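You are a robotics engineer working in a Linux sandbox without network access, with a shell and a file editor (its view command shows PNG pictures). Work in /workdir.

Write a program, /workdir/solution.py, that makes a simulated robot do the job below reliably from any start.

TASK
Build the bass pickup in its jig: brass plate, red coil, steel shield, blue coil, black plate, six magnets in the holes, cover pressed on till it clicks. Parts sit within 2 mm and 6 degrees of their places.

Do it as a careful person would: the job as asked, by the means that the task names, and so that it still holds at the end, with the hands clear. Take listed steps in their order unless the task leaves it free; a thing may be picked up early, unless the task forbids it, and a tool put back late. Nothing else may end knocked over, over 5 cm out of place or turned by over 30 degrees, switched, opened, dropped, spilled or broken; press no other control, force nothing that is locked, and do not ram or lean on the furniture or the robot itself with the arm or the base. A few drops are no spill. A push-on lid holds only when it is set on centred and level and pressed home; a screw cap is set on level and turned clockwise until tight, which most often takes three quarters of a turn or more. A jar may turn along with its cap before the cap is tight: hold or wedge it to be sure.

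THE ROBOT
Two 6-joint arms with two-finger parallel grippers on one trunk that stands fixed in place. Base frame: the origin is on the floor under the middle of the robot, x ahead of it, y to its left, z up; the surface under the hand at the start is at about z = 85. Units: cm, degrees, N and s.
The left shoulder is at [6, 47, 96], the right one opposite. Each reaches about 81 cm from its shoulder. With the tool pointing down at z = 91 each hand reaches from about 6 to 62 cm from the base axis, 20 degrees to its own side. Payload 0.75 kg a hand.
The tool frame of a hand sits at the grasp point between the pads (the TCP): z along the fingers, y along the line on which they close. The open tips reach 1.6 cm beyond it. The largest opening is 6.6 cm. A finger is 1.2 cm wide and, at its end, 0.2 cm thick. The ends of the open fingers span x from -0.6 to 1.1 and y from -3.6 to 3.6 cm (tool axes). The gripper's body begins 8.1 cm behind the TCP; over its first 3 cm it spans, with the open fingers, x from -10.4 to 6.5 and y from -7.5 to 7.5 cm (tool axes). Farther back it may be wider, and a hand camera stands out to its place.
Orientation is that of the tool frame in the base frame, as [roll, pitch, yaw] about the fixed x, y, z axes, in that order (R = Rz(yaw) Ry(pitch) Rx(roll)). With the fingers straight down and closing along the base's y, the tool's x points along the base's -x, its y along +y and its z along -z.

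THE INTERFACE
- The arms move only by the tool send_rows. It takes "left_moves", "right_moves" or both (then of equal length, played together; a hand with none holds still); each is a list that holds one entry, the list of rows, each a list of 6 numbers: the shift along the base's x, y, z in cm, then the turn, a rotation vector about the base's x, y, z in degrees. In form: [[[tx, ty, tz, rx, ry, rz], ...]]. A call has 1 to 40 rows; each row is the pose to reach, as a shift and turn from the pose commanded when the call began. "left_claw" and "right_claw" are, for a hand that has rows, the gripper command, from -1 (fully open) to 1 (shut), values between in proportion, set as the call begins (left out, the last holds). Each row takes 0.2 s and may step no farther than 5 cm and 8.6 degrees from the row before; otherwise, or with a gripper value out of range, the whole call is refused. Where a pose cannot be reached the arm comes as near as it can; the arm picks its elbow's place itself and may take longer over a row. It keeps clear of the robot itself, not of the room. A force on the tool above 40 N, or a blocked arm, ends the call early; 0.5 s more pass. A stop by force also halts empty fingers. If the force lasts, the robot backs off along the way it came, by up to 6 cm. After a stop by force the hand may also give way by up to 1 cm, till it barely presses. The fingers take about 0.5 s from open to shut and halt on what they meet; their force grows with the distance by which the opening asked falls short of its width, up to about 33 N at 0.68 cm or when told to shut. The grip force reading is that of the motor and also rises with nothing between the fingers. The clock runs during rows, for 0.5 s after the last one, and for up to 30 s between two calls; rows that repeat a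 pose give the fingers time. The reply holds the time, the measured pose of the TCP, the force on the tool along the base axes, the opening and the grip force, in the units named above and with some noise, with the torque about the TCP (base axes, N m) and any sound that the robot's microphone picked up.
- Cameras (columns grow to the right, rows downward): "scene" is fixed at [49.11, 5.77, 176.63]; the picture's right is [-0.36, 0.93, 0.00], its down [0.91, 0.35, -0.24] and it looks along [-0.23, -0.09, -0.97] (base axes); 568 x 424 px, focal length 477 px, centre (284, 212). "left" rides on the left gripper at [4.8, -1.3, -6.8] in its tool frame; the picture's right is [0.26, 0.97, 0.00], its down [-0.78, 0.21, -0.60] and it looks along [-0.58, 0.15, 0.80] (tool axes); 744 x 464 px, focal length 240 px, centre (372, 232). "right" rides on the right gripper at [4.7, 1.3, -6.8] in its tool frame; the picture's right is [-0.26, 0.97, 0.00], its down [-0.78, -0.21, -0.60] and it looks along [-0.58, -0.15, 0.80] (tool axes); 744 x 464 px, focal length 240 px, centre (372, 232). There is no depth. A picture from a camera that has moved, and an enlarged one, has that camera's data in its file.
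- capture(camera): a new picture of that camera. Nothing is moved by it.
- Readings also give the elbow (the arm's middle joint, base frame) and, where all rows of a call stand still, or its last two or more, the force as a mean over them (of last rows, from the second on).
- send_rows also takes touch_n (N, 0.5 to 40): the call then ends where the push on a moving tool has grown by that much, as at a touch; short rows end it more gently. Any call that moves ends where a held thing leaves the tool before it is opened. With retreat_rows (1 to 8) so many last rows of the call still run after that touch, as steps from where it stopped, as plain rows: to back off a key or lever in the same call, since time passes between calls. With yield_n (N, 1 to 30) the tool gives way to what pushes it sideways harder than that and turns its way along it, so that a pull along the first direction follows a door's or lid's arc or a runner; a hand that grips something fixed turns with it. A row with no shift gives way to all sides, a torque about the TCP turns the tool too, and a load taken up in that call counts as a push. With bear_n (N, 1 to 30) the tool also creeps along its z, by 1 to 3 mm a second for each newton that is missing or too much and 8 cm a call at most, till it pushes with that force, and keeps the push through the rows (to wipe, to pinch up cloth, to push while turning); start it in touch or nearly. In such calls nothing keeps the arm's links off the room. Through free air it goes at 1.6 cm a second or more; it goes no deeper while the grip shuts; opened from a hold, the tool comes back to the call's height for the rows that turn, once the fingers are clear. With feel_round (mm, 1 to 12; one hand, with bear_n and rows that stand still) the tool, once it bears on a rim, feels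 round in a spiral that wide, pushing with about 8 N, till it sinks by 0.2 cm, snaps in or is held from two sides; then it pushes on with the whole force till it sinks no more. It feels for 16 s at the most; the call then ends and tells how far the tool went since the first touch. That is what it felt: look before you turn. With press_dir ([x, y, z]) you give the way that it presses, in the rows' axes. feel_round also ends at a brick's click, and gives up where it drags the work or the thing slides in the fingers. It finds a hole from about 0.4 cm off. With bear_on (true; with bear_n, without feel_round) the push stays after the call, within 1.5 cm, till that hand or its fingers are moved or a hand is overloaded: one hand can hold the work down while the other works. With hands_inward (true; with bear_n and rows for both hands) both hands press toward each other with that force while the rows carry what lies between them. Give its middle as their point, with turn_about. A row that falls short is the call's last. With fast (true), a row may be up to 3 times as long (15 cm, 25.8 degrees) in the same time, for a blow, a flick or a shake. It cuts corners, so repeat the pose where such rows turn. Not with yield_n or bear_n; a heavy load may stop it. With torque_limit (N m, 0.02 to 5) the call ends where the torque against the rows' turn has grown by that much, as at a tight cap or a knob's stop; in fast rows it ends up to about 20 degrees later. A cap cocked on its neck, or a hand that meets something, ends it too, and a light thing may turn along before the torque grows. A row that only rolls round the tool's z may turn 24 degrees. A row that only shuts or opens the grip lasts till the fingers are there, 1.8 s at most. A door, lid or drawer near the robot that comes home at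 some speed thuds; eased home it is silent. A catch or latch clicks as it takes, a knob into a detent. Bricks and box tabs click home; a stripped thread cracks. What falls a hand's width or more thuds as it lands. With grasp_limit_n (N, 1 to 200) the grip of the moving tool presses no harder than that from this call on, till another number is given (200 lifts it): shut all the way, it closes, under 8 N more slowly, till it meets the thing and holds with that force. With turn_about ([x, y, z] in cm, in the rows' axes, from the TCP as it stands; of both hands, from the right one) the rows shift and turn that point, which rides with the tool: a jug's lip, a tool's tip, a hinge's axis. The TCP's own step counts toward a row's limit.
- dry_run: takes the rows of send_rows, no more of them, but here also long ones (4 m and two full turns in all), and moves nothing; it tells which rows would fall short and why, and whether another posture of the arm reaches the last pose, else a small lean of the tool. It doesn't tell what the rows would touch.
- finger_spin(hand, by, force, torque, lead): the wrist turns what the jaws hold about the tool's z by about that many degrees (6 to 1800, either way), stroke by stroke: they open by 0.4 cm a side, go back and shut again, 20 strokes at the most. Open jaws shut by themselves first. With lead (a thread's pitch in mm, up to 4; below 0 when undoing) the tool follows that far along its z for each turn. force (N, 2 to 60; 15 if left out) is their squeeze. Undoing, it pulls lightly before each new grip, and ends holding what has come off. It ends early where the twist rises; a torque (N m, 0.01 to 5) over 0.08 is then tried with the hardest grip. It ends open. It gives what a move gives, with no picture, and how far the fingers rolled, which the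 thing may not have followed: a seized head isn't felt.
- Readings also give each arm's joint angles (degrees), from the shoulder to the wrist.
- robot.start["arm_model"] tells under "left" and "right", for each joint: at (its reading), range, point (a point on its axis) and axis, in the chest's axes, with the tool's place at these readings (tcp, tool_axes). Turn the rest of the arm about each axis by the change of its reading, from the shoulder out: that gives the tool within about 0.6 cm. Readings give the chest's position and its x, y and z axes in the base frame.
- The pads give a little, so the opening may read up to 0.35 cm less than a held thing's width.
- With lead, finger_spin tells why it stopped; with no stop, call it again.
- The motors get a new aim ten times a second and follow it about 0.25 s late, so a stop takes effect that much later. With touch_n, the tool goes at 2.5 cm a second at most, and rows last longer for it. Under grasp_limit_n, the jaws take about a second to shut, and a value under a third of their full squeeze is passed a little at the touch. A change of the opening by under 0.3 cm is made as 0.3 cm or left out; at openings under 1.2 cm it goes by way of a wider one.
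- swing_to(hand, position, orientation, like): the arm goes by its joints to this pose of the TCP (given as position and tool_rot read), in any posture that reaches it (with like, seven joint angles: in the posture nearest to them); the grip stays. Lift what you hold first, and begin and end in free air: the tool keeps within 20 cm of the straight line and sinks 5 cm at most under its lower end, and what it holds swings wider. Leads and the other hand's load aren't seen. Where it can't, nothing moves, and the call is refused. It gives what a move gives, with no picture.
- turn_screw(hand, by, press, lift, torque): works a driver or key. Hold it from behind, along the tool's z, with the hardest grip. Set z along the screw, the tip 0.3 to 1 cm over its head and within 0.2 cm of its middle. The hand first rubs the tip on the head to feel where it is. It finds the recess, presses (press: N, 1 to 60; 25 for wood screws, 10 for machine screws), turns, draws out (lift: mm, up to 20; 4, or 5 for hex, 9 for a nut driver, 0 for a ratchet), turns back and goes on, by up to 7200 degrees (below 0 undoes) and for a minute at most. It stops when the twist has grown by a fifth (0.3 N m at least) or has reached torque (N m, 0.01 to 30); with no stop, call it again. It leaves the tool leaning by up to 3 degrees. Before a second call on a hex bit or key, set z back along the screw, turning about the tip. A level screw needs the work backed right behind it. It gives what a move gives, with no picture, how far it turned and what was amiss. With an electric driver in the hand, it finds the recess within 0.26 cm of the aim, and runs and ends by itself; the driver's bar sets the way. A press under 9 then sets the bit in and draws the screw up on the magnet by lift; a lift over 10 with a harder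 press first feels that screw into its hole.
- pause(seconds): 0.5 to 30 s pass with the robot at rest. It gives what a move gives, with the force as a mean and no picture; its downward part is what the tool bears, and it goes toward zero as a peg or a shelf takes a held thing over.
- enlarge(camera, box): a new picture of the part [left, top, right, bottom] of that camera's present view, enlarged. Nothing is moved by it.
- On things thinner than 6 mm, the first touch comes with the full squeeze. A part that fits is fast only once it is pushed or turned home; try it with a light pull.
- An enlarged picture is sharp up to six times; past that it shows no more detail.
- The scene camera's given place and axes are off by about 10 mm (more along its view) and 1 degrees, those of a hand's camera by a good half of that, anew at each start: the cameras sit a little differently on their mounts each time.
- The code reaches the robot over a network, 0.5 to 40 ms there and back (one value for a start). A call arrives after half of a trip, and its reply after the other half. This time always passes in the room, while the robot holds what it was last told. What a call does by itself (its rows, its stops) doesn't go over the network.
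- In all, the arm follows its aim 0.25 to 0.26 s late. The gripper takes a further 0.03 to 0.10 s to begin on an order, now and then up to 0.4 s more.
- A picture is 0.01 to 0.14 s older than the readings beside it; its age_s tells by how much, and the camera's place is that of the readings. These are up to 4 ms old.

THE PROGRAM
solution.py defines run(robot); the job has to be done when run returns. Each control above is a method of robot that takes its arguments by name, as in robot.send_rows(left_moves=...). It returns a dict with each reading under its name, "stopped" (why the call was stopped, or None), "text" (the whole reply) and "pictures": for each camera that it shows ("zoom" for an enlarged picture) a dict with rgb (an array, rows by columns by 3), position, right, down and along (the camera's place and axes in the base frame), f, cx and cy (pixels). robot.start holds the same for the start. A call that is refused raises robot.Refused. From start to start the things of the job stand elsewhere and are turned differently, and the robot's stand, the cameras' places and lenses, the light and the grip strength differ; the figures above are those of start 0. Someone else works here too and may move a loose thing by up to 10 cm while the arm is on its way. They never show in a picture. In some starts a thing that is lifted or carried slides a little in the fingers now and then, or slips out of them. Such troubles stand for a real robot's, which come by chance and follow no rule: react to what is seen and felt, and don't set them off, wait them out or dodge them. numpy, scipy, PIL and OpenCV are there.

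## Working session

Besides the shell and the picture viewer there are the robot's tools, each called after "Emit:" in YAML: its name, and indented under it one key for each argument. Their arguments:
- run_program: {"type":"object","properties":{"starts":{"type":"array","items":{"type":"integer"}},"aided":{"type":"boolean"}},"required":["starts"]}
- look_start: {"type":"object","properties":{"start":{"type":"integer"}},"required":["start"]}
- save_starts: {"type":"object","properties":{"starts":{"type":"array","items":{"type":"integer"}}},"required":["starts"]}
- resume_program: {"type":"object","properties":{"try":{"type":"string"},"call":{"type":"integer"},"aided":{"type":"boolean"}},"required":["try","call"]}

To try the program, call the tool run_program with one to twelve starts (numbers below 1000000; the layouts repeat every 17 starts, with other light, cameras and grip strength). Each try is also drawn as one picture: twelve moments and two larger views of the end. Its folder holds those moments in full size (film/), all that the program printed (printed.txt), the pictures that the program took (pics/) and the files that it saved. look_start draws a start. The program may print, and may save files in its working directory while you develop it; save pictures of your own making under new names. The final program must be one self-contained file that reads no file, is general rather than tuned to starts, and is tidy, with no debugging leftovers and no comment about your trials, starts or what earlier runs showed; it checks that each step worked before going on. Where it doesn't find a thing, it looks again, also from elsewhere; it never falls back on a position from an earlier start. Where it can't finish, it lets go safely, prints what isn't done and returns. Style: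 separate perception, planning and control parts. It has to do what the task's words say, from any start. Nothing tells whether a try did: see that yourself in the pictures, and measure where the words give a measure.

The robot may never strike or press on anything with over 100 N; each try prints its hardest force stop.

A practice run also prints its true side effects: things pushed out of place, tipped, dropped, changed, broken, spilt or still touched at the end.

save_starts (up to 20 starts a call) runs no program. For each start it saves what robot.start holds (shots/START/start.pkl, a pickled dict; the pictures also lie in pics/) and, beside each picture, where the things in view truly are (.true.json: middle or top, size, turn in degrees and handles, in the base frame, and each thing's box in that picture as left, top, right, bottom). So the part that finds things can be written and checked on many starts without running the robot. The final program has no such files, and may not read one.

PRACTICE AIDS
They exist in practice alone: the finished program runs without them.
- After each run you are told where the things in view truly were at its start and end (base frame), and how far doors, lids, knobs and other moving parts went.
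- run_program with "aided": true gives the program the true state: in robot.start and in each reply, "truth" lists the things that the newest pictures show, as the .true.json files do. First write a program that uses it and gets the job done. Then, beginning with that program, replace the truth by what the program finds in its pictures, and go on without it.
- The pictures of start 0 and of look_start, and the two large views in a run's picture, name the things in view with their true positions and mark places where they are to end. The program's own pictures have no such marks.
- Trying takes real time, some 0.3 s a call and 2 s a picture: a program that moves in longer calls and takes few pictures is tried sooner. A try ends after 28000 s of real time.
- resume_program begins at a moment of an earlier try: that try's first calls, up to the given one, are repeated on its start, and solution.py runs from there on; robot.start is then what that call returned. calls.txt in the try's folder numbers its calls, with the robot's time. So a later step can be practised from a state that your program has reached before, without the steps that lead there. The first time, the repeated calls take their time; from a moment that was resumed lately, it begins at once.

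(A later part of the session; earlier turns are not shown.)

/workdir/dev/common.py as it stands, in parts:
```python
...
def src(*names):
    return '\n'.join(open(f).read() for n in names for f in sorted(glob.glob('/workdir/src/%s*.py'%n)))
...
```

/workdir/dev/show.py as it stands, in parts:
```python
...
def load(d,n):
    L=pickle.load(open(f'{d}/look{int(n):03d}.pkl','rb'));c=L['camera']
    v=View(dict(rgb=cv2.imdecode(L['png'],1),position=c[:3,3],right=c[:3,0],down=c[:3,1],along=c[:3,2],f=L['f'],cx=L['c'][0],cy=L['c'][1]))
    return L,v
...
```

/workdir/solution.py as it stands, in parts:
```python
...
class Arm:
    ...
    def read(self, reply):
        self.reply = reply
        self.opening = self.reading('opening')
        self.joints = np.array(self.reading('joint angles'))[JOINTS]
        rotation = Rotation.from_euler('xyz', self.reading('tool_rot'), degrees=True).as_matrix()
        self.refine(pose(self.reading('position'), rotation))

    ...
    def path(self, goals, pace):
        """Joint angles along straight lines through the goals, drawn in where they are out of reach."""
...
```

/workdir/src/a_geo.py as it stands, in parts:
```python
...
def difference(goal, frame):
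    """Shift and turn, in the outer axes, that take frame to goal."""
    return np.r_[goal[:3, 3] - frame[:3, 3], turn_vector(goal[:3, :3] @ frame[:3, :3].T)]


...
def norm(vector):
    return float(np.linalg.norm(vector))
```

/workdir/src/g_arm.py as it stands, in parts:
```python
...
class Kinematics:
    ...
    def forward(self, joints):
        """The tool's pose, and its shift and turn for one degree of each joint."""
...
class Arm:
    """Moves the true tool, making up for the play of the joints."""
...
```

```bash
cd /workdir; grep -v "settle (0.3\|settle (0.2\|settle (0.1,\|settle (0.15" runs/015_start0/printed.txt | cut -c1-190 | head -150
```

```text
  L1 l ok=1 d=[-1.85  0.47 -0.03 -1.02  0.09 -1.75] jig:746/86 moved [ 0.21 -0.06  0.    0.   -0.   -0.25]
  L2 l ok=1 d=[-0.11  0.05  0.02 -0.02 -0.03  0.04] jig:606/90 moved [-0.04  0.02 -0.    0.    0.   -0.06]
  L3 r ok=1 d=[-1.42  1.01 -0.22 -2.51 -3.74 -3.53] jig:756/93 moved [-0. -0. -0. -0. -0.  0.]
  L4 r ok=1 d=[ 0.03  0.02  0.06 -0.06 -0.2   0.06] jig:550/94 moved [ 0.  0. -0. -0.  0.  0.]
== take brass plate left tilt 10 call 16 t=45
  L5 l ok=1 d=[-0.07  0.01 -0.05  0.05 -0.1  -0.01] bra:726/81 moved [-0.02 -0.   -0.   -0.   -0.   -0.25]
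  L6 l ok=1 d=[ 0.01  0.   -0.01  0.02 -0.02  0.02] bra:791/77 moved [ 0.   -0.   -0.   -0.    0.   -0.09]
  L7 l ok=1 d=[-0.   -0.    0.03 -0.   -0.03 -0.03] bra:897/68 moved [-0.01 -0.   -0.   -0.   -0.    0.03]
  shut: opening 3.34 force 33.4
== put brass plate  left tilt 10 call 30 t=64
  L8 l ok=1 d=[ 0.23 -0.16 -0.02 -0.03 -0.21  0.  ] jig:416/87 bla:205/58 held 1006/65 [-0.07 -0.04  0.05  0.17  0.08 -0.3 ]
  L9 l ok=1 d=[-0.01 -0.02  0.03 -0.02  0.04  0.03] jig:480/87 bla:120/46 held 1002/63 [-0.01  0.   -0.01  0.01 -0.1   0.02]
  L10 l ok=1 d=[ 0.03 -0.02  0.02 -0.03  0.03 -0.07] jig:679/90 held 1004/64 [-0.   -0.01 -0.    0.01 -0.   -0.01]
  settle (0.03,) n=3 True [ 0.05 -0.19 -0.14 -0.69 -0.44 -0.32] -> [ 0.01  0.01 -0.06 -0.78 -0.61 -0.3 ]
  sink n=4 [-0.1   0.05 -0.2   0.45  0.4  -0.8 ]
  L11 l ok=1 d=[-0.03  0.01  0.    0.06  0.05 -0.  ] jig:782/88 held 1004/73 [ 0.09 -0.05 -0.07  0.4   1.97  0.11]
  ends [0.02 0.43] [ 0.08 -0.21 -0.23 -1.77 -0.15 -0.59]
== wiggle  call 48 t=85
  sink n=2 [ 0.01 -0.   -0.25 -1.05  0.31 -0.72]
  L12 l ok=1 d=[ 0.01 -0.01 -0.02 -0.03 -0.    0.01] jig:778/87 held 998/65 [-0.01  0.01 -0.    0.12  0.22  0.05]
  ends [0.07 0.39] [ 0.09 -0.13 -0.23 -1.4   0.12 -0.63]
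  L13 l ok=1 d=[ 0.04 -0.02  0.01  0.01 -0.05 -0.02] jig:666/91 held 1009/69 [ 0.01 -0.    0.01  0.06 -0.2   0.02]
  L14 l ok=1 d=[-0.   -0.01  0.01 -0.01  0.05 -0.02] jig:704/88 held 1011/75 [-0.   -0.    0.    0.05 -0.05  0.03]
  settle (0.03,) n=3 True [ 0.07 -0.18 -0.18  0.77  0.31 -0.43] -> [-0.01 -0.01 -0.04  1.16  0.56 -0.55]
  sink n=2 [-0.01  0.1  -0.33  2.4   1.39 -0.75]
  L15 l ok=1 d=[ 0.01 -0.   -0.01  0.01  0.03  0.01] jig:788/80 held 961/65 [ 0.04 -0.    0.11  0.67  4.25 -0.14]
  ends [-0.01  0.45] [ 0.09 -0.05 -0.22 -2.02  0.57 -0.81]
== wiggle  call 65 t=104
  sink n=3 [-0.04  0.11 -0.22 -1.01  1.08 -0.85]
  L16 l ok=1 d=[-0.01  0.02  0.01 -0.01 -0.04 -0.  ] jig:709/81 held 944/66 [ 0.02 -0.01  0.04  0.22  1.    0.05]
  ends [-0.06  0.45] [ 0.09 -0.1  -0.19 -2.22  0.8  -0.72]
  L17 l ok=1 d=[ 0.01  0.    0.01  0.04 -0.03  0.01] jig:636/91 bla:115/59 held 933/68 [ 0.01  0.    0.    0.03 -0.16 -0.01]
  L18 l ok=1 d=[-0.   -0.02  0.01 -0.04 -0.   -0.03] jig:699/85 held 931/66 [-0.   -0.   -0.    0.02 -0.02 -0.01]
  settle (0.03,) n=8 False [ 0.14 -0.09 -0.09  0.71  0.58  0.07] -> [ 0.06 -0.06  0.13  1.11  0.9  -0.01]
  sink n=2 [-0.08  0.11 -0.31  2.43  1.69  0.02]
  L19 l ok=1 d=[ 0.02  0.   -0.01 -0.    0.01  0.  ] jig:781/78 held 885/66 [ 0.05  0.01  0.1   0.05  4.1  -0.1 ]
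  ends [-0.04  0.39] [-0.01 -0.06 -0.18 -1.85  1.51 -0.19]
== wiggle  call 88 t=129
  sink n=4 [-0.16  0.13 -0.12 -1.26  2.12 -0.42]
  L20 l ok=1 d=[-0.01 -0.02  0.    0.01  0.01 -0.02] jig:778/81 held 912/64 [ 0.01  0.    0.   -0.02 -0.21  0.01]
  ends [-0.02  0.26] [-0.05 -0.   -0.12 -1.22  2.06 -0.33]
  L21 l ok=1 d=[ 0.02  0.01 -0.05 -0.01 -0.    0.01] jig:749/90 bla:177/53 bra:732/64 moved [ 0.04 -0.05 -0.07 -0.34 -0.11  0.05]
== take red coil right tilt 10 call 99 t=148
  L22 r ok=1 d=[ 0.13 -0.03  0.12 -0.14 -0.07 -0.01] red:1577/78 moved [ 0.    0.01 -0.    0.    0.    0.06]
  L23 r ok=1 d=[-0.02 -0.01  0.01 -0.02 -0.04  0.02] red:1502/89 moved [ 0.01 -0.   -0.    0.    0.    0.01]
  L24 r ok=1 d=[ 0.04 -0.02 -0.    0.1  -0.13  0.02] red:1752/88 moved [-0.01 -0.01  0.   -0.    0.    0.04]
  shut: opening 2.58 force 32.9
== put red coil  right tilt 10 call 114 t=168
  L25 r ok=1 d=[ 0.03 -0.22 -0.04 -0.82 -0.18 -0.19] jig:315/96 held 1600/85 [-0.03  0.04  0.01 -0.59  0.2  -0.24]
  L26 r ok=1 d=[ 0.04 -0.01 -0.05 -0.05 -0.03 -0.06] jig:316/97 held 1597/85 [ 0.    0.   -0.   -0.09  0.02  0.  ]
  L27 r ok=1 d=[ 0.02 -0.04  0.01 -0.07 -0.05 -0.02] jig:328/96 held 1597/88 [ 0.    0.   -0.   -0.02 -0.   -0.  ]
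  settle (0.05,) n=4 True [ 0.01 -0.15 -0.25 -0.5   0.12  0.23] -> [ 0.02 -0.04 -0.   -0.53  0.1   0.08]
  sink n=3 [ 0.    0.07  0.45 -0.87  0.16 -0.02]
  L28 r ok=1 d=[ 0.04 -0.02  0.   -0.05 -0.03  0.01] jig:533/94 held 1585/84 [-0.    0.    0.01 -0.11  0.47 -0.13]
  ends [1.47 1.36] [-0.01 -0.07 -1.41 -0.51  0.18 -0.19]
  sink n=3 [-0.    0.07  0.06 -0.43  0.14 -0.26]
  L29 r ok=1 d=[ 0.01 -0.03 -0.01 -0.02  0.03  0.  ] jig:550/94 held 1582/84 [ 0.01  0.    0.   -0.    0.29 -0.04]
  L30 r ok=1 d=[-0.04  0.02 -0.04 -0.05 -0.08  0.05] jig:664/94 red:1395/85 moved [-0.01  0.03 -0.01 -0.07  0.32  0.25]
== take steel shield right tilt 10 call 138 t=193
  L31 r ok=1 d=[-0.01  0.04  0.07  0.52 -0.15 -0.05] ste:732/84 moved [ 0.01  0.01  0.   -0.    0.   -0.03]
  L32 r ok=1 d=[ 0.03  0.02  0.03 -0.18 -0.01 -0.09] ste:795/88 moved [-0.    0.01 -0.   -0.    0.   -0.03]
  L33 r ok=1 d=[ 0.03 -0.    0.    0.04  0.02 -0.02] ste:792/83 moved [-0.02  0.02  0.   -0.    0.   -0.07]
  shut: opening 2.58 force 33.4
== put steel shield  right tilt 10 call 148 t=209
  L34 r ok=1 d=[ 0.08 -0.11 -0.06 -0.62 -0.21 -0.08] jig:306/96 held 637/85 [-0.03 -0.    0.12 -0.44 -0.56  0.22]
  L35 r ok=1 d=[-0.01  0.01 -0.02 -0.05 -0.02  0.  ] jig:340/95 held 637/88 [-0.01 -0.    0.   -0.18  0.03  0.03]
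  L36 r ok=1 d=[ 0.03 -0.03  0.01 -0.06 -0.05 -0.03] jig:409/87 held 637/85 [-0.01  0.    0.   -0.11 -0.03  0.04]
  settle (0.05,) n=6 True [ 0.01 -0.11 -0.24 -0.75  0.41 -0.57] -> [-0.02 -0.   -0.01 -0.81  0.49 -0.76]
  sink n=2 [-0.04 -0.13 -0.55 -1.57  0.92 -0.87]
  L37 r ok=1 d=[ 0.01 -0.04  0.01 -0.04 -0.02 -0.03] jig:489/96 held 640/89 [ 0.    0.    0.01 -0.68  1.71  0.23]
  ends [1.4 1.4] [-0.03 -0.26 -1.4   0.01  0.31 -0.69]
  L38 r ok=1 d=[-0.02  0.05 -0.02  0.   -0.02  0.03] jig:307/95 held 622/82 [ 0.01 -0.    0.01 -0.22 -0.03 -0.05]
  L39 r ok=1 d=[ 0.03 -0.04 -0.03 -0.13  0.01 -0.04] jig:527/93 held 615/81 [-0.01  0.   -0.   -0.09  0.   -0.  ]
  settle (0.05,) n=5 True [ 0.08 -0.12 -0.08 -0.42 -0.05  0.01] -> [ 0.01  0.    0.02 -0.52  0.02  0.01]
  sink n=2 [ 0.03  0.15  0.26 -1.01  0.32 -0.14]
  L40 r ok=1 d=[ 0.04  0.01  0.01  0.01 -0.08 -0.  ] jig:549/91 held 610/76 [-0.    0.   -0.   -0.09  0.12 -0.06]
  ends [0.75 0.52] [ 0.03 -0.02 -0.63 -1.08  0.33 -0.21]
  sink n=1 [ 0.01  0.14  0.05 -1.22  0.43 -0.38]
  L41 r ok=1 d=[ 0.01 -0.02  0.02 -0.02 -0.02 -0.  ] jig:535/94 held 617/75 [ 0.    0.    0.   -0.    0.1  -0.03]
  L42 r ok=1 d=[-0.05  0.03 -0.04 -0.05 -0.09  0.03] jig:563/96 ste:705/91 moved [-0.03 -0.02  0.11 -0.23 -0.03  0.15]
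== take blue coil left tilt 0 call 187 t=253
  L43 l ok=1 d=[-0.06  0.05 -0.01 -0.07 -0.08 -0.01] blu:1215/81 moved [-0.01  0.01 -0.   -0.    0.   -0.02]
  L44 l ok=1 d=[-0.01 -0.02  0.01  0.08 -0.07  0.02] blu:1515/81 moved [-0.   -0.01 -0.   -0.    0.    0.03]
  L45 l ok=1 d=[-0.01  0.01  0.01  0.04  0.02 -0.01] blu:1575/83 moved [ 0.01 -0.   -0.   -0.    0.    0.02]
  shut: opening 2.58 force 32.6
== put blue coil  left tilt 0 call 201 t=271
  L46 l ok=1 d=[ 0.09 -0.05 -0.05 -0.07 -0.29  0.04] jig:473/85 held 1500/90 [-0.02 -0.1  -0.02  0.07  0.13 -0.43]
  L47 l ok=1 d=[ 0.02 -0.01  0.    0.05 -0.   -0.03] jig:495/87 held 1502/91 [ 0.    0.   -0.01 -0.06  0.03  0.01]
  L48 l ok=1 d=[ 0.02  0.    0.02 -0.05  0.11 -0.  ] jig:544/89 held 1497/86 [-0.   -0.   -0.    0.08 -0.06  0.01]
  settle (0.05,) n=5 True [ 0.09 -0.13 -0.34 -0.13  0.11 -0.12] -> [ 0.02  0.03  0.09 -0.54 -0.17 -0.13]
  sink n=2 [-0.06  0.06  0.02 -0.06  0.26 -0.16]
  L49 l ok=1 d=[ 0.01  0.    0.02 -0.01 -0.08 -0.01] jig:695/91 held 1497/88 [-0.   -0.   -0.    0.06  0.06  0.01]
  ends [0.57 0.64] [ 0.07 -0.11 -0.6  -0.34  0.12 -0.1 ]
  sink n=2 [-0.03  0.03  0.05  0.13  0.56 -0.07]
  L50 l ok=1 d=[-0.01 -0.   -0.02  0.04 -0.01 -0.01] jig:708/90 held 1495/86 [-0.   -0.    0.    0.04  0.06  0.01]
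  L51 l ok=1 d=[ 0.   -0.01 -0.01 -0.01 -0.02  0.02] jig:768/91 blu:1417/82 moved [-0.04  0.09 -0.03 -0.08 -0.01 -0.05]
== take black plate right tilt 28 call 225 t=300
  L52 r ok=1 d=[-0.03 -0.04  0.02 -0.16  0.14 -0.13] bla:942/79 moved [ 0.01  0.01 -0.    0.   -0.    0.03]
  L53 r ok=1 d=[-0.02  0.01 -0.05 -0.   -0.09  0.07] bla:1010/84 moved [-0.    0.    0.   -0.    0.    0.06]
  L54 r ok=1 d=[ 0.04 -0.03  0.01  0.01 -0.09 -0.03] bla:1147/81 moved [-0.01  0.01 -0.   -0.    0.    0.02]
  shut: opening 2.58 force 32.8
== put black plate  right tilt 28 call 239 t=318
  L55 r ok=1 d=[ 0.13 -0.05 -0.01 -0.15 -0.39 -0.1 ] jig:299/95 held 950/84 [-0.12  0.04  0.02 -0.02 -0.01 -0.1 ]
  L56 r ok=1 d=[ 0.05  0.   -0.01 -0.09  0.05 -0.03] jig:318/97 held 950/86 [-0.    0.   -0.   -0.07 -0.02 -0.02]
  L57 r ok=1 d=[ 0.05 -0.02  0.02 -0.05 -0.08 -0.03] jig:322/97 held 950/83 [-0.   -0.   -0.   -0.09 -0.03 -0.02]
  settle (0.035,) n=8 False [-0.03 -0.15 -0.24 -0.16 -0.21 -0.51] -> [ 0.05  0.08  0.13  0.5  -0.56 -0.5 ]
  sink n=1 [-0.03 -0.04 -0.02 -0.15 -0.35 -0.54]
  L58 r ok=1 d=[ 0.    0.   -0.   -0.02 -0.05 -0.03] jig:335/96 held 952/77 [ 0.    0.01 -0.01 -0.    0.   -0.01]
  ends [0.17 0.12] [-0.01 -0.16 -0.15 -0.26 -0.28 -0.49]
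  L59 r ok=1 d=[-0.04 -0.   -0.07 -0.01 -0.07  0.04] jig:453/96 bla:690/91 moved [-0.01  0.02 -0.08  0.15  0.27  0.07]
== take magnet right tilt 10 call 261 t=342
  L60 r ok=1 d=[-0.02 -0.02  0.15  0.35  0.1  -0.04] mag:96/76 mag:108/54 mag:103/47 moved [-0.01 -0.   -0.    0.   -0.    0.  ]
  L61 r ok=1 d=[ 0.04 -0.02  0.02  0.06 -0.13 -0.08] jig:117/94 mag:123/79 mag:141/55 moved [-0. -0. -0.  0. -0. -0.]
  L62 r ok=1 d=[ 0.02 -0.01 -0.01 -0.01 -0.11 -0.02] mag:146/78 moved [ 0.   -0.01  0.    0.   -0.    0.  ]
  shut: opening 0.80 force 32.7
== put magnet  right tilt 10 call 272 t=357
  L63 r ok=1 d=[-0.08  0.02 -0.   -0.36  0.02  0.12] jig:338/92 held 96/89 [ 0.07  0.01  0.01  0.18  0.07 -0.01]
  L64 r ok=1 d=[-0.02 -0.03 -0.01 -0.05 -0.05 -0.02] jig:353/92 held 93/95 [ 0.   -0.   -0.01 -0.12  0.03  0.02]
  L65 r ok=1 d=[ 0.04  0.01 -0.02  0.01  0.01  0.  ] jig:345/95 held 93/88 [ 0.   -0.   -0.   -0.07 -0.05  0.02]
  settle (0.04,) n=5 True [-0.04 -0.15 -0.22 -0.45  0.25 -0.04] -> [ 0.02  0.02  0.09 -0.38  0.23 -0.09]
  sink n=2 [-0.03 -0.06 -0.5  -1.17  0.71 -0.29]
  L66 r ok=1 d=[ 0.03 -0.01 -0.01 -0.   -0.05 -0.09] jig:295/91 held 93/73 [-0.   -0.   -0.   -0.03 -0.07  0.01]
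  ends [2.36 2.33] [-0.07 -0.16 -2.35 -1.35  0.82 -0.2 ]
  L67 r ok=1 d=[-0.04  0.01 -0.01 -0.08  0.01  0.14] jig:347/93 held 96/91 [ 0.    0.    0.    0.1   0.01 -0.04]
  L68 r ok=1 d=[ 0.03 -0.01  0.01 -0.05 -0.05 -0.04] jig:342/93 held 95/80 [ 0.   -0.   -0.   -0.02 -0.01  0.01]
  settle (0.04,) n=3 True [-0.03 -0.02 -0.14 -0.41  0.38 -0.42] -> [ 0.01  0.03 -0.08 -0.19  0.27 -0.45]
  sink n=3 [-0.09 -0.14 -0.47 -1.33  0.94 -0.46]
  L69 r ok=1 d=[ 0.01 -0.   -0.01 -0.04 -0.   -0.07] jig:298/90 held 93/68 [-0.   -0.   -0.   -0.06  0.03  0.03]
  ends [2.34 2.31] [-0.12 -0.22 -2.32 -1.39  0.92 -0.37]
  L70 r ok=1 d=[-0.05  0.    0.   -0.    0.06  0.05] jig:357/92 held 97/90 [ 0.14  0.05 -0.14 -1.02  5.58  0.11]
  L71 r ok=1 d=[ 0.02  0.02 -0.01 -0.15 -0.11 -0.01] jig:423/92 held 92/70 [-0.01 -0.   -0.02 -0.15 -0.22  0.04]
  settle (0.04,) n=4 True [-0.08 -0.09 -0.18 -0.37  0.29 -0.07] -> [-0.   -0.    0.07 -0.42  0.34 -0.15]
  sink n=2 [-0.08 -0.12 -0.59 -1.39  0.92 -0.2 ]
  L72 r ok=1 d=[ 0.    0.   -0.01 -0.07 -0.02 -0.05] jig:483/90 held 92/58 [ 0.01 -0.    0.   -0.09  0.12  0.03]
  ends [2.47 2.45] [-0.1  -0.2  -2.46 -1.38  0.83 -0.14]
  L73 r ok=1 d=[-0.01  0.01  0.   -0.03 -0.03 -0.  ] jig:349/93 held 101/76 [-0.02 -0.01  0.15  0.34 -2.24 -0.03]
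  L74 r ok=1 d=[-0.01 -0.01  0.02 -0.04 -0.01  0.01] jig:305/92 held 96/79 [-0.01 -0.01 -0.01  0.01 -0.24  0.01]
  settle (0.04,) n=3 True [-0.09 -0.14 -0.39 -0.15  0.27 -0.35] -> [-0.04 -0.   -0.02  0.24  0.04 -0.35]
  sink n=3 [ 0.05  0.09  0.16  0.23  0.01 -0.39]
  L75 r ok=1 d=[ 0.02 -0.01  0.   -0.01 -0.03 -0.04] jig:425/92 held 66/60 [-0.4  -0.1  -0.5  -0.54  0.92  0.06]
  ends [2.27 2.29] [-0.22 -0.22 -2.28  0.63 -0.83 -0.41]
  L76 r ok=1 d=[-0.04  0.03 -0.03  0.    0.01  0.04] jig:379/93 held 103/92 [ 0.48  0.1   0.46  0.84  1.01 -0.09]
  L77 r ok=1 d=[ 0.02 -0.02 -0.   -0.1  -0.05 -0.01] jig:416/94 held 105/87 [-0.01  0.   -0.01 -0.   -0.1   0.  ]
  settle (0.04,) n=8 False [ 0.01 -0.03 -0.21 -0.2   0.6  -0.09] -> [ 0.09  0.03  0.03 -0.36  0.67 -0.12]
  sink n=3 [-0.05 -0.05 -0.35 -1.72  1.63 -0.68]
  L78 r ok=1 d=[ 0.03  0.01 -0.01 -0.06 -0.04 -0.09] jig:490/90 held 87/73 [-0.16 -0.07 -0.1  -0.24 -1.2   0.03]
  ends [2.41 2.35] [-0.2  -0.24 -2.38 -2.93  2.09 -0.66]
  L79 r ok=1 d=[-0.05 -0.   -0.   -0.03  0.2   0.12] jig:376/94 mag:77/73 moved [0.02 0.   0.04 0.   0.08 0.  ]
== take magnet right tilt 10 call 356 t=437
  L80 r ok=1 d=[-0.    0.03  0.06  0.28 -0.12  0.14] jig:141/93 mag:97/74 mag:115/56 moved [-0.01  0.01  0.   -0.   -0.    0.  ]
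```

View /workdir/runs/015_start0/film.png

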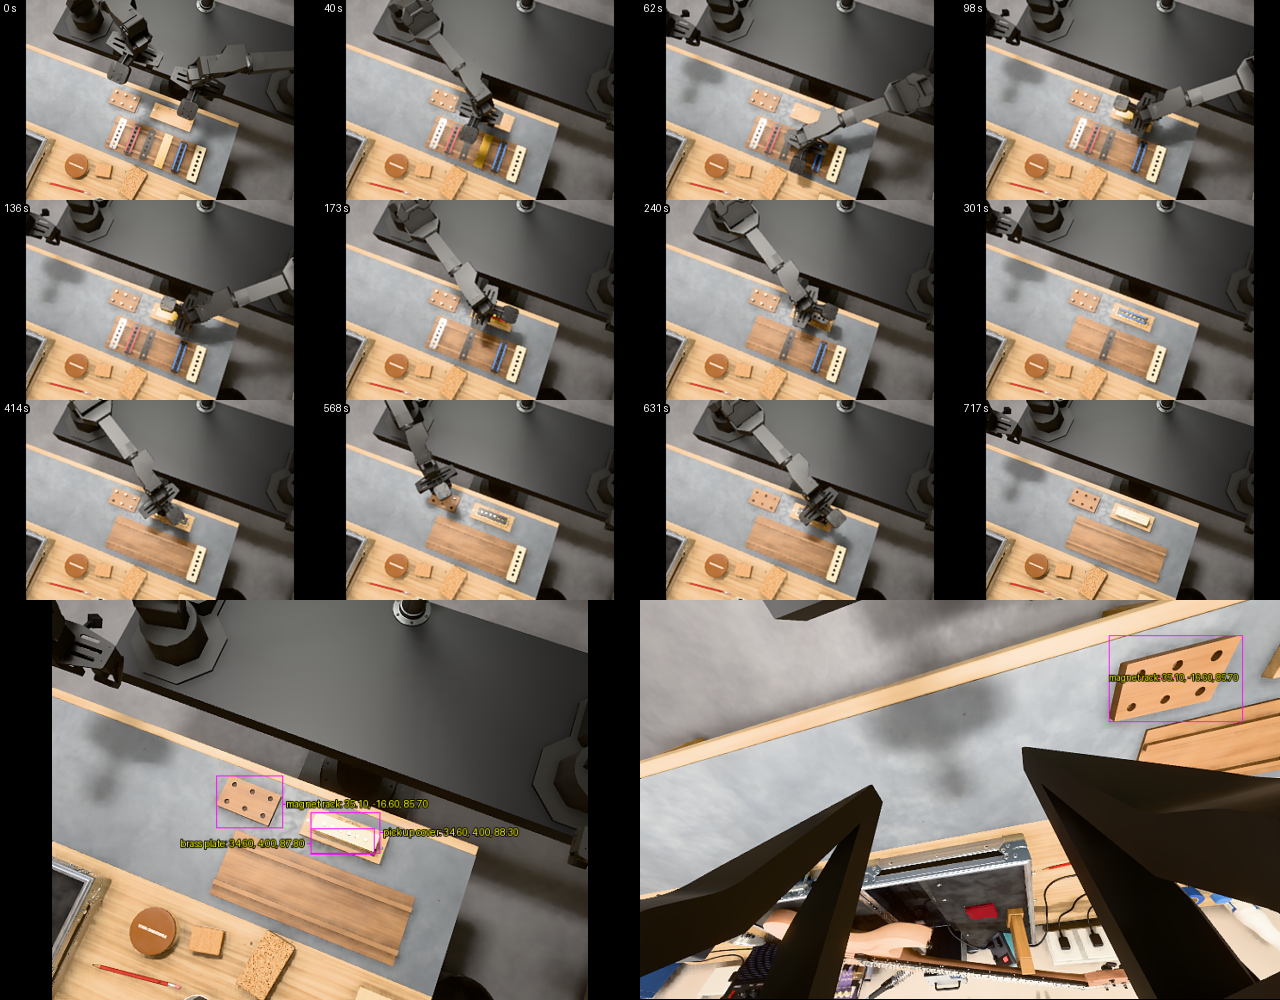

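```bash
cd /workdir && ls -l --time-style=full-iso runs/015_start0/solution.py runs/015_start0/look001.pkl runs/015_start0/log.pkl solution.py | cut -c30-; grep -v "settle (0.3\|settle (0.2\|settle (0.1,\|settle (0.15" runs/015_start0/printed.txt | cut -c1-150 | sed -n '150,260p' | grep "==\|ends\|settle\|mag:.*moved\|sink"; python dev/show.py runs/015_start0 65 66 72 75 crop=200,0,600,330 s=2 cols=2
```

```text
26 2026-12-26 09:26:55.177725709 +0000 runs/015_start0/log.pkl
29 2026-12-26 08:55:53.673051244 +0000 runs/015_start0/look001.pkl
22 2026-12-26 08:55:13.932566644 +0000 runs/015_start0/solution.py
22 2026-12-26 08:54:38.389812688 +0000 solution.py
  L80 r ok=1 d=[-0.    0.03  0.06  0.28 -0.12  0.14] jig:141/93 mag:97/74 mag:115/56 moved [-0.01  0.01  0.   -0.   -0.    0.  ]
  L81 r ok=1 d=[ 0.06 -0.03  0.03  0.06 -0.12 -0.1 ] jig:166/90 mag:125/76 moved [ 0. -0.  0.  0. -0.  0.]
  L82 r ok=1 d=[ 0.02  0.01  0.    0.02 -0.1  -0.02] mag:151/80 moved [ 0.  0.  0. -0. -0. -0.]
== put magnet  right tilt 10 call 371 t=454
  settle (0.04,) n=3 True [-0.08 -0.08 -0.32 -0.03  0.1   0.41] -> [ 0.01 -0.03  0.01 -0.08  0.16  0.34]
  sink n=2 [-0.02  0.05  0.06 -0.22  0.28  0.09]
  ends [1.81 1.77] [-0.16 -0.35 -1.79 -2.18  2.14  0.15]
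  sink n=4 [-0.09 -0.1   0.   -2.28  2.18  0.06]
  L88 r ok=1 d=[-0.04 -0.    0.02  0.03 -0.1   0.02] jig:411/94 mag:80/79 moved [ 0.03 -0.01  0.05  0.07  0.13  0.  ]
== take magnet right tilt 12 call 393 t=475
  L89 r ok=1 d=[ 0.03  0.06  0.03  0.1  -0.06  0.1 ] jig:258/89 mag:100/76 moved [ 0.02 -0.    0.   -0.    0.   -0.  ]
  L90 r ok=1 d=[ 0.02 -0.03 -0.    0.07 -0.03 -0.09] jig:251/87 mag:126/84 moved [ 0.01  0.    0.   -0.    0.   -0.  ]
  L91 r ok=1 d=[ 0.03 -0.01  0.01 -0.02  0.02 -0.03] jig:177/90 mag:151/84 moved [ 0.    0.01  0.   -0.    0.    0.  ]
== put magnet  right tilt 12 call 404 t=489
  settle (0.04,) n=8 False [ 0.06 -0.12 -0.15 -0.39 -0.49  0.47] -> [-0.05 -0.04 -0.1  -0.61 -0.34  0.41]
  sink n=2 [ 0.04  0.04  0.01 -0.75 -0.28  0.37]
  ends [1.94 1.95] [-0.12 -0.28 -1.95  0.24 -0.68  0.36]
  sink n=3 [-0.04 -0.11 -0.    0.08 -0.64  0.06]
  L97 r ok=1 d=[-0.06  0.   -0.03 -0.09  0.26  0.12] jig:374/93 mag:83/63 moved [-0.01  0.03  0.04 -0.12 -0.04  0.  ]
== take magnet right tilt 16 call 433 t=517
  L98 r ok=1 d=[ 0.03  0.08  0.04  0.09 -0.06 -0.  ] mag:107/78 moved [-0.01 -0.   -0.    0.   -0.   -0.  ]
  L99 r ok=1 d=[ 0.03  0.    0.02  0.   -0.13 -0.04] mag:130/84 moved [-0.02  0.02 -0.   -0.   -0.   -0.  ]
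  L100 r ok=1 d=[ 0.01 -0.01 -0.02  0.06  0.01 -0.01] mag:153/82 moved [-0.01  0.01  0.   -0.   -0.    0.  ]
== put magnet  right tilt 16 call 445 t=533
  settle (0.04,) n=4 True [-0.03 -0.07 -0.13 -0.47  0.05  0.06] -> [-0.01  0.02 -0.05 -0.51  0.13  0.1 ]
  sink n=3 [ 0.04  0.1   0.13 -0.56  0.17 -0.03]
  ends [1.65 1.56] [-0.12 -0.39 -1.61 -4.59  2.53  0.12]
  sink n=4 [-0.06 -0.12 -0.17 -4.62  2.6  -0.06]
  L106 r ok=1 d=[-0.04  0.01 -0.01 -0.03  0.08  0.04] jig:366/95 mag:83/72 moved [-0.    0.02  0.04 -0.11 -0.03 -0.  ]
== take magnet right tilt 20 call 472 t=560
  L107 r ok=1 d=[ 0.    0.07 -0.03 -0.07 -0.16  0.07] jig:119/95 mag:108/81 moved [-0.01 -0.   -0.    0.   -0.   -0.  ]
  L108 r ok=1 d=[ 0.02 -0.    0.02 -0.06 -0.2  -0.05] mag:138/82 moved [-0.01  0.01  0.   -0.   -0.    0.  ]
  L109 r ok=1 d=[-0.   -0.01  0.01 -0.01 -0.13 -0.  ] mag:152/87 moved [ 0.01  0.01  0.   -0.    0.   -0.  ]
== put magnet  right tilt 20 call 488 t=579
  settle (0.04,) n=7 True [-0.03 -0.12 -0.24 -0.65 -0.05 -0.22] -> [ 0.02  0.01 -0.07 -0.75 -0.27 -0.25]
  sink n=2 [-0.01 -0.01 -0.01 -1.   -0.08 -0.49]
  ends [1.86 1.74] [-0.21 -0.48 -1.8  -6.33  3.75 -0.31]
  sink n=2 [-0.18 -0.25 -0.68 -6.07  3.63 -0.29]
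  L115 r ok=1 d=[-0.01  0.    0.   -0.2  -0.02 -0.01] jig:360/96 mag:88/79 moved [ 0.02  0.01  0.07 -0.06  0.05 -0.  ]
== take magnet right tilt 24 call 514 t=606
  L116 r ok=1 d=[-0.04  0.02 -0.01 -0.03 -0.2  -0.16] jig:250/90 mag:113/77 moved [ 0.02 -0.01  0.    0.    0.   -0.  ]
  L117 r ok=1 d=[ 0.02  0.01  0.03 -0.03 -0.22 -0.11] jig:116/92 mag:143/79 moved [ 0.01  0.01  0.   -0.    0.   -0.  ]
  L118 r ok=1 d=[ 0.   -0.03 -0.01 -0.02  0.02 -0.03] mag:158/79 moved [ 0.    0.02  0.   -0.    0.    0.  ]
== put magnet  right tilt 24 call 528 t=623
  settle (0.04,) n=3 True [ 0.02 -0.11 -0.15 -0.45 -0.09 -0.38] -> [ 0.01 -0.   -0.05 -0.45 -0.1  -0.51]
  sink n=2 [ 0.02  0.08  0.05 -0.66  0.16 -0.54]
  ends [2.   1.93] [-0.15 -0.27 -1.97 -4.04  1.61 -0.52]
  sink n=5 [-0.11 -0.08 -0.1  -4.5   1.94 -0.44]
  L124 r ok=1 d=[-0.04  0.01 -0.   -0.16 -0.06  0.06] jig:384/94 mag:91/81 moved [ 0.04 -0.01  0.09  0.04  0.15 -0.  ]
== take cover left tilt 0 call 553 t=653
== put cover  left tilt 0 call 564 t=668
  settle (0.05,) n=3 True [ 0.1  -0.12 -0.26  0.26  0.06  0.17] -> [-0.   -0.02 -0.04  0.54  0.24  0.16]
  sink n=4 [-0.01  0.09  0.07  1.33  0.85  0.14]
  ends [1.91 1.6 ] [ 0.12 -0.07 -1.76  1.37  0.64  0.13]
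  sink n=4 [-0.02  0.09  0.05  2.35  1.34  0.22]
== press call 588 t=693
  L135 l ok=1 d=[ 0.    0.   -0.    0.08  0.03  0.03] jig:490/92 mag:102/51 cov:627/96 moved [ 0.04 -0.09  0.   -0.    0.    0.09]
```

View /workdir/dev/a.png

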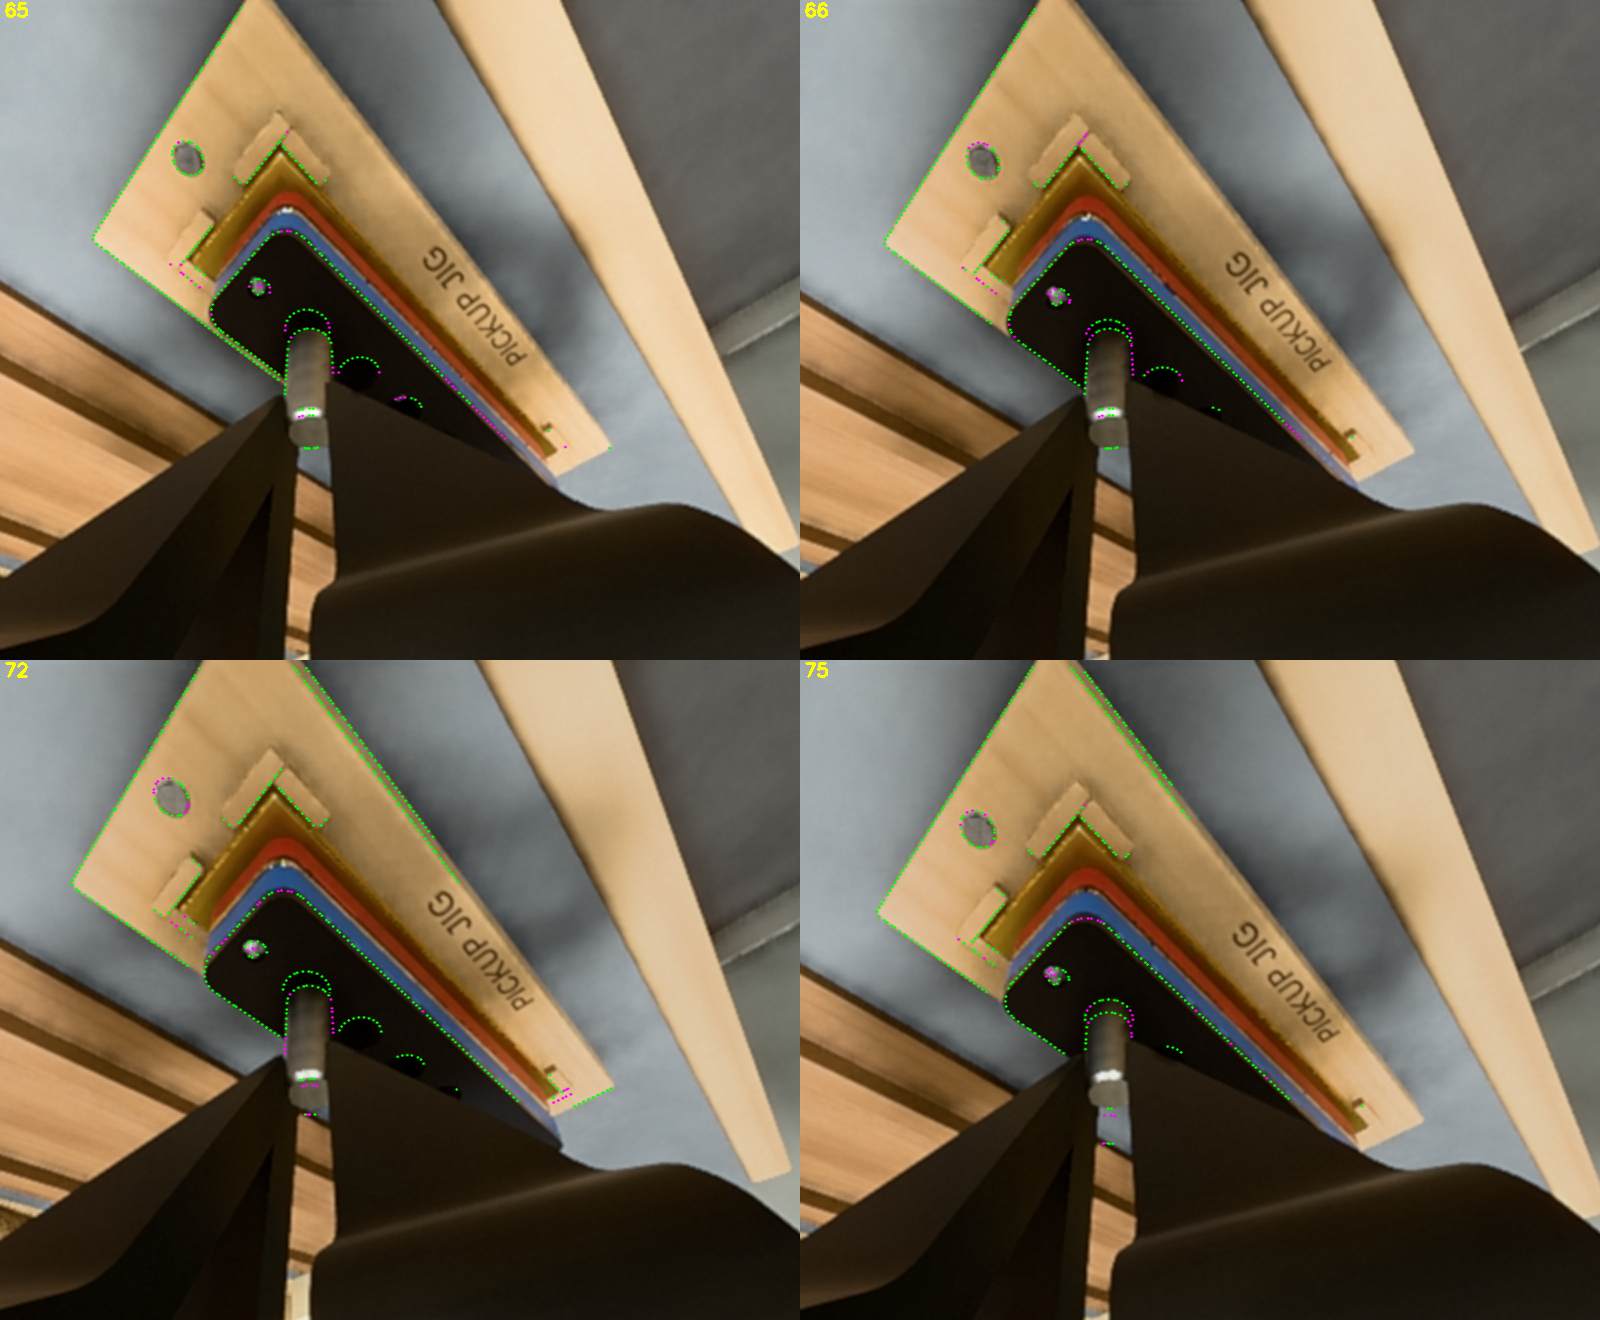

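```bash
cd /workdir && python - <<'E'
import os,glob,re
import numpy as np
for d in sorted(glob.glob('runs/011*'))[:12]:
    print(d,[int(os.path.getmtime(f)%100000) for f in (d+'/solution.py',d+'/out.pkl',d+'/film.png')])
C=open('runs/015_start0/calls.txt').read().split('\n');print(C[:3],C[40:44])
E
head -c 600 runs/015_start0/calls.txt; ls runs/015_start0/pics | head -3; du -sh runs; df -h /workdir | tail -1
```

```text
runs/011_start17 [73028, 73044, 0]
runs/011_start18 [73072, 73088, 0]
runs/011_start19 [73028, 73046, 0]
runs/011_start20 [73029, 73045, 0]
runs/011_start21 [73072, 73087, 0]
runs/011_start22 [73049, 73066, 0]
runs/011_start23 [73050, 73067, 0]
runs/011_start24 [73050, 73066, 0]
runs/011_start25 [73049, 73065, 0]
runs/011_start26 [73072, 73088, 0]
runs/011_start27 [73073, 73089, 0]
runs/011_start28 [73029, 73045, 0]
['1 2.3 s send_rows', '2 2.3 s capture', '3 3.9 s send_rows'] ['41 71.4 s capture', '42 73.8 s send_rows', '43 74.9 s send_rows', '44 76.0 s send_rows']
1 2.3 s send_rows
2 2.3 s capture
3 3.9 s send_rows
4 3.9 s capture
5 5.3 s send_rows
6 5.3 s capture
7 7.8 s send_rows
8 7.8 s capture
9 9.2 s send_rows
10 9.2 s capture
11 10.8 s send_rows
12 10.8 s capture
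13 11.5 s capture
14 22.0 s send_rows
15 22.0 s capture
16 25.5 s send_rows
17 25.5 s capture
18 30.1 s send_rows
19 34.5 s send_rows
20 34.5 s capture
21 39.7 s send_rows
22 39.7 s capture
23 45.0 s send_rows
24 49.4 s send_rows
25 49.4 s capture
26 51.6 s send_rows
27 51.6 s capture
28 54.0 s send_rows
29 55.1 s send_rows
30 55.1 s capture
31 57.2 s send_rows
32 58.1 s send_rows
33 59.1000_left.json
000_left.png
000_right.json
580M	runs
/dev/vda        252G  2.1G   80G   3% /
```

```bash
cd /workdir && python - <<'E'
import os,glob,re
import numpy as np
C=[l.split() for l in open('runs/015_start0/calls.txt') if l.strip()]
caps=[(int(c[0]),float(c[1])) for c in C if c[3]=='capture'][7:]
T=[os.path.getmtime(f) for f in sorted(glob.glob('runs/015_start0/look*.pkl'))]
print(len(caps),len(T))
for k in range(0,len(T)-10,10):print(k,'calls',caps[k+10][0]-caps[k][0],'sim %.0f'%(caps[k+10][1]-caps[k][1]),'real %.0f'%(T[k+10]-T[k]))
E
```

```text
135 135
0 calls 40 sim 64 real 102
10 calls 50 sim 58 real 106
20 calls 42 sim 55 real 87
30 calls 42 sim 44 real 96
40 calls 42 sim 53 real 83
50 calls 41 sim 52 real 97
60 calls 47 sim 48 real 117
70 calls 48 sim 46 real 120
80 calls 40 sim 41 real 95
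90 calls 47 sim 53 real 132
100 calls 45 sim 48 real 196
110 calls 44 sim 47 real 192
120 calls 43 sim 52 real 265
```

```bash
cd /workdir && cat > dev/an12.py <<'E'
exec(open('dev/common.py').read());exec(src('a','b','c','f','g'))
np.set_printoptions(precision=2,suppress=True,linewidth=220,sign=' ',floatmode='fixed')
class Rb:pass
rb=Rb();rb.start=pickle.load(open('shots/0/start.pkl','rb'));K={s:Arm(rb,s).kinematics for s in('left','right')}
L=pickle.load(open(sys.argv[1]+'/log.pkl','rb'))
for i,e in enumerate(L):
    if not float(sys.argv[2])<=e['t']<=float(sys.argv[3]):continue
    T,J=K[e['side']].forward(e['q']);f=np.array(e['f']);tau=J.T@np.r_[f*.573,e['m']+np.cross(-T[:3,2]*.2,f)]
    a0,q0,l0=e['before'];k=[0,1,2,4]
    print('%5.1f'%e['t'],'%2d'%len(e['aims']),'da',(e['aims'][-1]-a0)[k],'dq',(e['q']-q0)[k],'lead',e['lead'][k],'tau',tau[k],'dx',(J@(e['q']-q0))[:3])
E
python dev/an12.py runs/015_start0 68 86; echo; python dev/an12.py runs/015_start0 172 188
```

```text
 69.2 22 da [  4.25 -19.55  33.55 -13.35] dq [  3.41 -20.33  30.47  -9.53] lead [ 0.15 -1.45  0.33 -0.13] tau [-0.08 -1.42 -1.27  0.53] dx [-12.68   2.55   2.40]
 71.4  3 da [ 0.79 -2.62  5.22 -7.26] dq [ 0.44 -0.28  5.25 -7.55] lead [ 0.15 -1.45  0.33 -0.13] tau [-0.04  5.76 -0.56  0.54] dx [ 0.00  0.11 -2.31]
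 73.8  3 da [ 0.20  1.09  1.84 -2.93] dq [ 0.49  0.09  1.73 -3.16] lead [ 0.15 -0.45  0.33 -0.13] tau [-0.49  3.09 -0.70  0.54] dx [-0.08 -0.24 -0.88]
 74.9  3 da [-0.42  2.08 -2.10  2.44] dq [-0.08  0.88 -1.55  2.20] lead [-0.15  0.90 -0.33  0.13] tau [ 0.33 -1.04  2.83 -0.44] dx [ 0.06  0.10 -0.04]
 76.0  3 da [ 0.38  0.11  1.85 -1.99] dq [ 0.23  0.12  1.09 -1.44] lead [ 0.15  0.90  0.33 -0.13] tau [ 0.01 -0.97 -1.15  0.56] dx [-0.21 -0.02 -0.63]
 77.0  2 da [-0.49  0.42 -1.38  1.01] dq [-0.28  0.61 -0.93  0.61] lead [-0.15  0.90 -0.33  0.13] tau [ 0.12 -1.38  2.49 -0.46] dx [ 0.33 -0.03 -0.06]
 77.9  2 da [ 0.40 -0.45 -0.07  0.47] dq [ 0.01  0.00 -0.04  0.44] lead [ 0.15  0.45 -0.33  0.13] tau [ 0.14  0.14  2.63 -0.46] dx [-0.09  0.10  0.00]
 80.0  2 da [ 0.09  0.76 -0.23 -0.54] dq [ 0.07  0.48 -0.49 -0.30] lead [ 0.15  0.90 -0.33 -0.13] tau [-0.22 -1.82  1.92  0.54] dx [ 0.12 -0.29 -0.15]
 80.9  2 da [-0.02 -0.62 -0.06  0.68] dq [ 0.01  0.04 -0.26  0.41] lead [ 0.12  0.24 -0.33  0.13] tau [-0.12  0.24  2.54 -0.48] dx [-0.01  0.00  0.09]
 81.8  2 da [-0.29 -0.86  0.79  0.10] dq [-0.02  0.01  0.01  0.27] lead [-0.15 -0.62  0.33  0.13] tau [-0.06  2.29  0.27 -0.44] dx [-0.06  0.08 -0.02]
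 82.8  2 da [ 0.33  0.70  0.89 -1.62] dq [-0.02 -0.02  0.92 -1.36] lead [ 0.15  0.09  0.33 -0.13] tau [-0.80  0.36 -1.64  0.58] dx [ 0.03  0.05 -0.42]
 83.7  2 da [ 0.06  0.32  0.60 -0.91] dq [ 0.00 -0.11  0.35 -0.58] lead [ 0.15  0.52  0.33 -0.13] tau [-0.30 -2.54 -3.79  0.64] dx [ 0.02 -0.02 -0.06]
 84.6  2 da [ 0.05  0.20  0.49 -0.69] dq [ 0.01 -0.17  0.35 -0.57] lead [ 0.15  0.90  0.33 -0.13] tau [-0.50 -3.38 -3.94  0.73] dx [ 0.01 -0.03 -0.01]
 85.6  2 da [ 0.04  0.09  0.31 -0.41] dq [ 0.00 -0.25  0.48 -0.67] lead [ 0.15  0.90  0.33 -0.13] tau [-1.07 -4.51 -4.32  0.76] dx [ 0.00 -0.00 -0.01]

172.7 20 da [10.89 -0.16 -5.53  6.08] dq [ 9.97 -0.14 -8.35  8.54] lead [ 0.15 -1.00 -0.33  0.13] tau [-0.03 -1.89  1.52 -0.22] dx [-13.17   7.98   5.80]
174.4  3 da [ 0.89 -4.46  7.89 -7.61] dq [ 0.95 -2.05  7.43 -7.00] lead [ 0.15 -1.45  0.33 -0.13] tau [-0.74  5.18 -0.78  0.28] dx [-0.38 -0.26 -2.02]
176.3  3 da [-0.34  0.54  1.02 -1.47] dq [-0.16 -0.22  1.35 -1.54] lead [-0.15 -0.69  0.33 -0.13] tau [ 0.51  2.92 -1.25  0.39] dx [ 0.17 -0.09 -0.48]
177.4  3 da [ 0.03  1.72 -0.78 -0.10] dq [-0.07  0.02  0.21 -0.20] lead [-0.05  0.90 -0.33 -0.13] tau [ 0.41 -0.74  1.69  0.32] dx [-0.06  0.03 -0.10]
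178.5  3 da [ 0.36 -0.22  2.03 -1.85] dq [ 0.06  0.08  1.29 -1.82] lead [ 0.15  0.60  0.33 -0.13] tau [-0.02 -0.16 -1.37  0.37] dx [ 0.02  0.10 -0.72]
180.1  2 da [-0.41 -0.15  0.45 -0.21] dq [-0.21 -0.14  1.03 -0.31] lead [-0.15  0.45  0.33 -0.13] tau [ 0.12  0.10 -1.64  0.35] dx [-0.01 -0.35 -0.43]
181.1  2 da [ 0.39  0.77 -1.58  0.71] dq [ 0.14 -0.01 -1.01  0.49] lead [ 0.15  0.90 -0.33  0.13] tau [-0.56 -2.23  1.79 -0.34] dx [ 0.01  0.27  0.57]
182.0  2 da [-0.35 -0.33  1.38 -0.95] dq [-0.01 -0.00  0.46 -0.49] lead [-0.15  0.57  0.33 -0.13] tau [ 0.34 -1.03 -1.63  0.33] dx [ 0.01 -0.03 -0.24]
182.9  2 da [-0.04 -0.05  0.28 -0.22] dq [-0.00  0.01  0.27 -0.26] lead [-0.15  0.50  0.33 -0.13] tau [ 0.42 -0.54 -1.40  0.38] dx [-0.01 -0.02 -0.15]
183.8  2 da [-0.03  0.19  0.84 -0.99] dq [-0.05  0.02  0.56 -0.60] lead [-0.13  0.66  0.33 -0.13] tau [ 0.20 -2.93 -3.16  0.60] dx [ 0.04 -0.05 -0.31]
184.8  2 da [-0.03  0.24  0.85 -1.05] dq [-0.08 -0.45  0.99 -1.01] lead [-0.08  0.90  0.33 -0.13] tau [-0.40 -5.87 -4.87  0.76] dx [ 0.01 -0.04 -0.05]
185.7  2 da [ 0.26  0.17  0.53 -0.74] dq [-0.01  0.48  0.75 -0.98] lead [ 0.15  0.90  0.33 -0.13] tau [-0.66 -3.13 -1.81  0.46] dx [ 0.01 -0.04 -0.85]
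187.3  2 da [-0.35  0.20  0.48 -0.58] dq [-0.11  0.05  0.55 -0.35] lead [-0.15  0.90  0.33 -0.13] tau [ 0.26 -2.58 -1.09  0.46] dx [ 0.02 -0.15 -0.34]
```

```bash
cd /workdir && cat > dev/an13.py <<'E'
exec(open('dev/common.py').read());exec(src('a','b','c','f','g'))
np.set_printoptions(precision=2,suppress=True,linewidth=220,sign=' ',floatmode='fixed')
class Rb:pass
rb=Rb();rb.start=pickle.load(open('shots/0/start.pkl','rb'));K={s:Arm(rb,s).kinematics for s in('left','right')}
L=pickle.load(open(sys.argv[1]+'/log.pkl','rb'))
R=[];prev={}
for i,e in enumerate(L):
    k=K[e['side']];T,J=k.forward(e['q']);f=np.array(e['f']);tau=J.T@np.r_[f*.573,e['m']+np.cross(-T[:3,2]*.2,f)]
    a0,q0,l0=e['before'];da=e['aims'][-1]-a0;dq=e['q']-q0
    row=difference(k.forward(e['aims'][-1])[0],k.forward(a0)[0])
    if e['side'] in prev:R.append(dict(da=da,dq=dq,tau=tau,dtau=tau-prev[e['side']][0],row=row,t=e['t'],dt=e['t']-prev[e['side']][1],side=e['side'],J=J))
    prev[e['side']]=tau,e['t']
for name,sel in(('slide',lambda r:norm(r['row'][3:])<.01 and norm(r['row'][:3])>1e-3),('zero',lambda r:norm(r['row'])<1e-3),('small move',lambda r:norm(r['row'][3:])>.01 and norm(r['row'][:3])<2),('mid move',lambda r:norm(r['row'][3:])>.01 and 2<norm(r['row'][:3])<6)):
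    S=[r for r in R if sel(r)];X=np.array([r['da']-r['dq'] for r in S]);Y=np.array([r['dtau'] for r in S]);print(name,len(S))
    if name=='slide':
        W=np.linalg.lstsq(Y,X,rcond=None)[0];print(W)
    E=X-Y@W;print(' sd',E.std(0),'mad',1.48*np.median(np.abs(E),0));C=np.array([r['J']@e for r,e in zip(S,E)]);print(' cart',1.48*np.median(np.abs(C),0))
E
python dev/an13.py runs/015_start0
```

```text
slide 335
[[-0.20  0.06  0.01  0.02 -0.01 -0.12]
 [-0.00 -0.30  0.02  0.00  0.01  0.00]
 [ 0.00  0.07 -0.20 -0.00  0.01  0.02]
 [ 0.69  0.12  0.40 -0.60 -0.17  1.00]
 [ 0.02  0.34  0.02  0.03 -0.47 -0.00]
 [-1.10 -0.93 -0.60  0.10  0.10 -1.77]]
 sd [ 0.13  0.26  0.30  0.09  0.19  0.15] mad [ 0.12  0.23  0.25  0.06  0.16  0.13]
 cart [ 0.11  0.09  0.17  0.17  0.14  0.08]
zero 31
 sd [ 0.13  0.44  0.56  0.15  0.49  0.17] mad [ 0.14  0.29  0.44  0.14  0.25  0.15]
 cart [ 0.12  0.18  0.25  0.42  0.36  0.10]
small move 32
 sd [ 0.17  0.51  0.59  0.24  0.42  0.23] mad [ 0.23  0.55  0.42  0.25  0.35  0.25]
 cart [ 0.14  0.11  0.45  0.57  0.37  0.24]
mid move 22
 sd [ 0.16  0.56  0.60  0.21  0.47  0.29] mad [ 0.19  0.64  0.55  0.21  0.48  0.34]
 cart [ 0.15  0.10  0.32  0.39  0.34  0.19]
```

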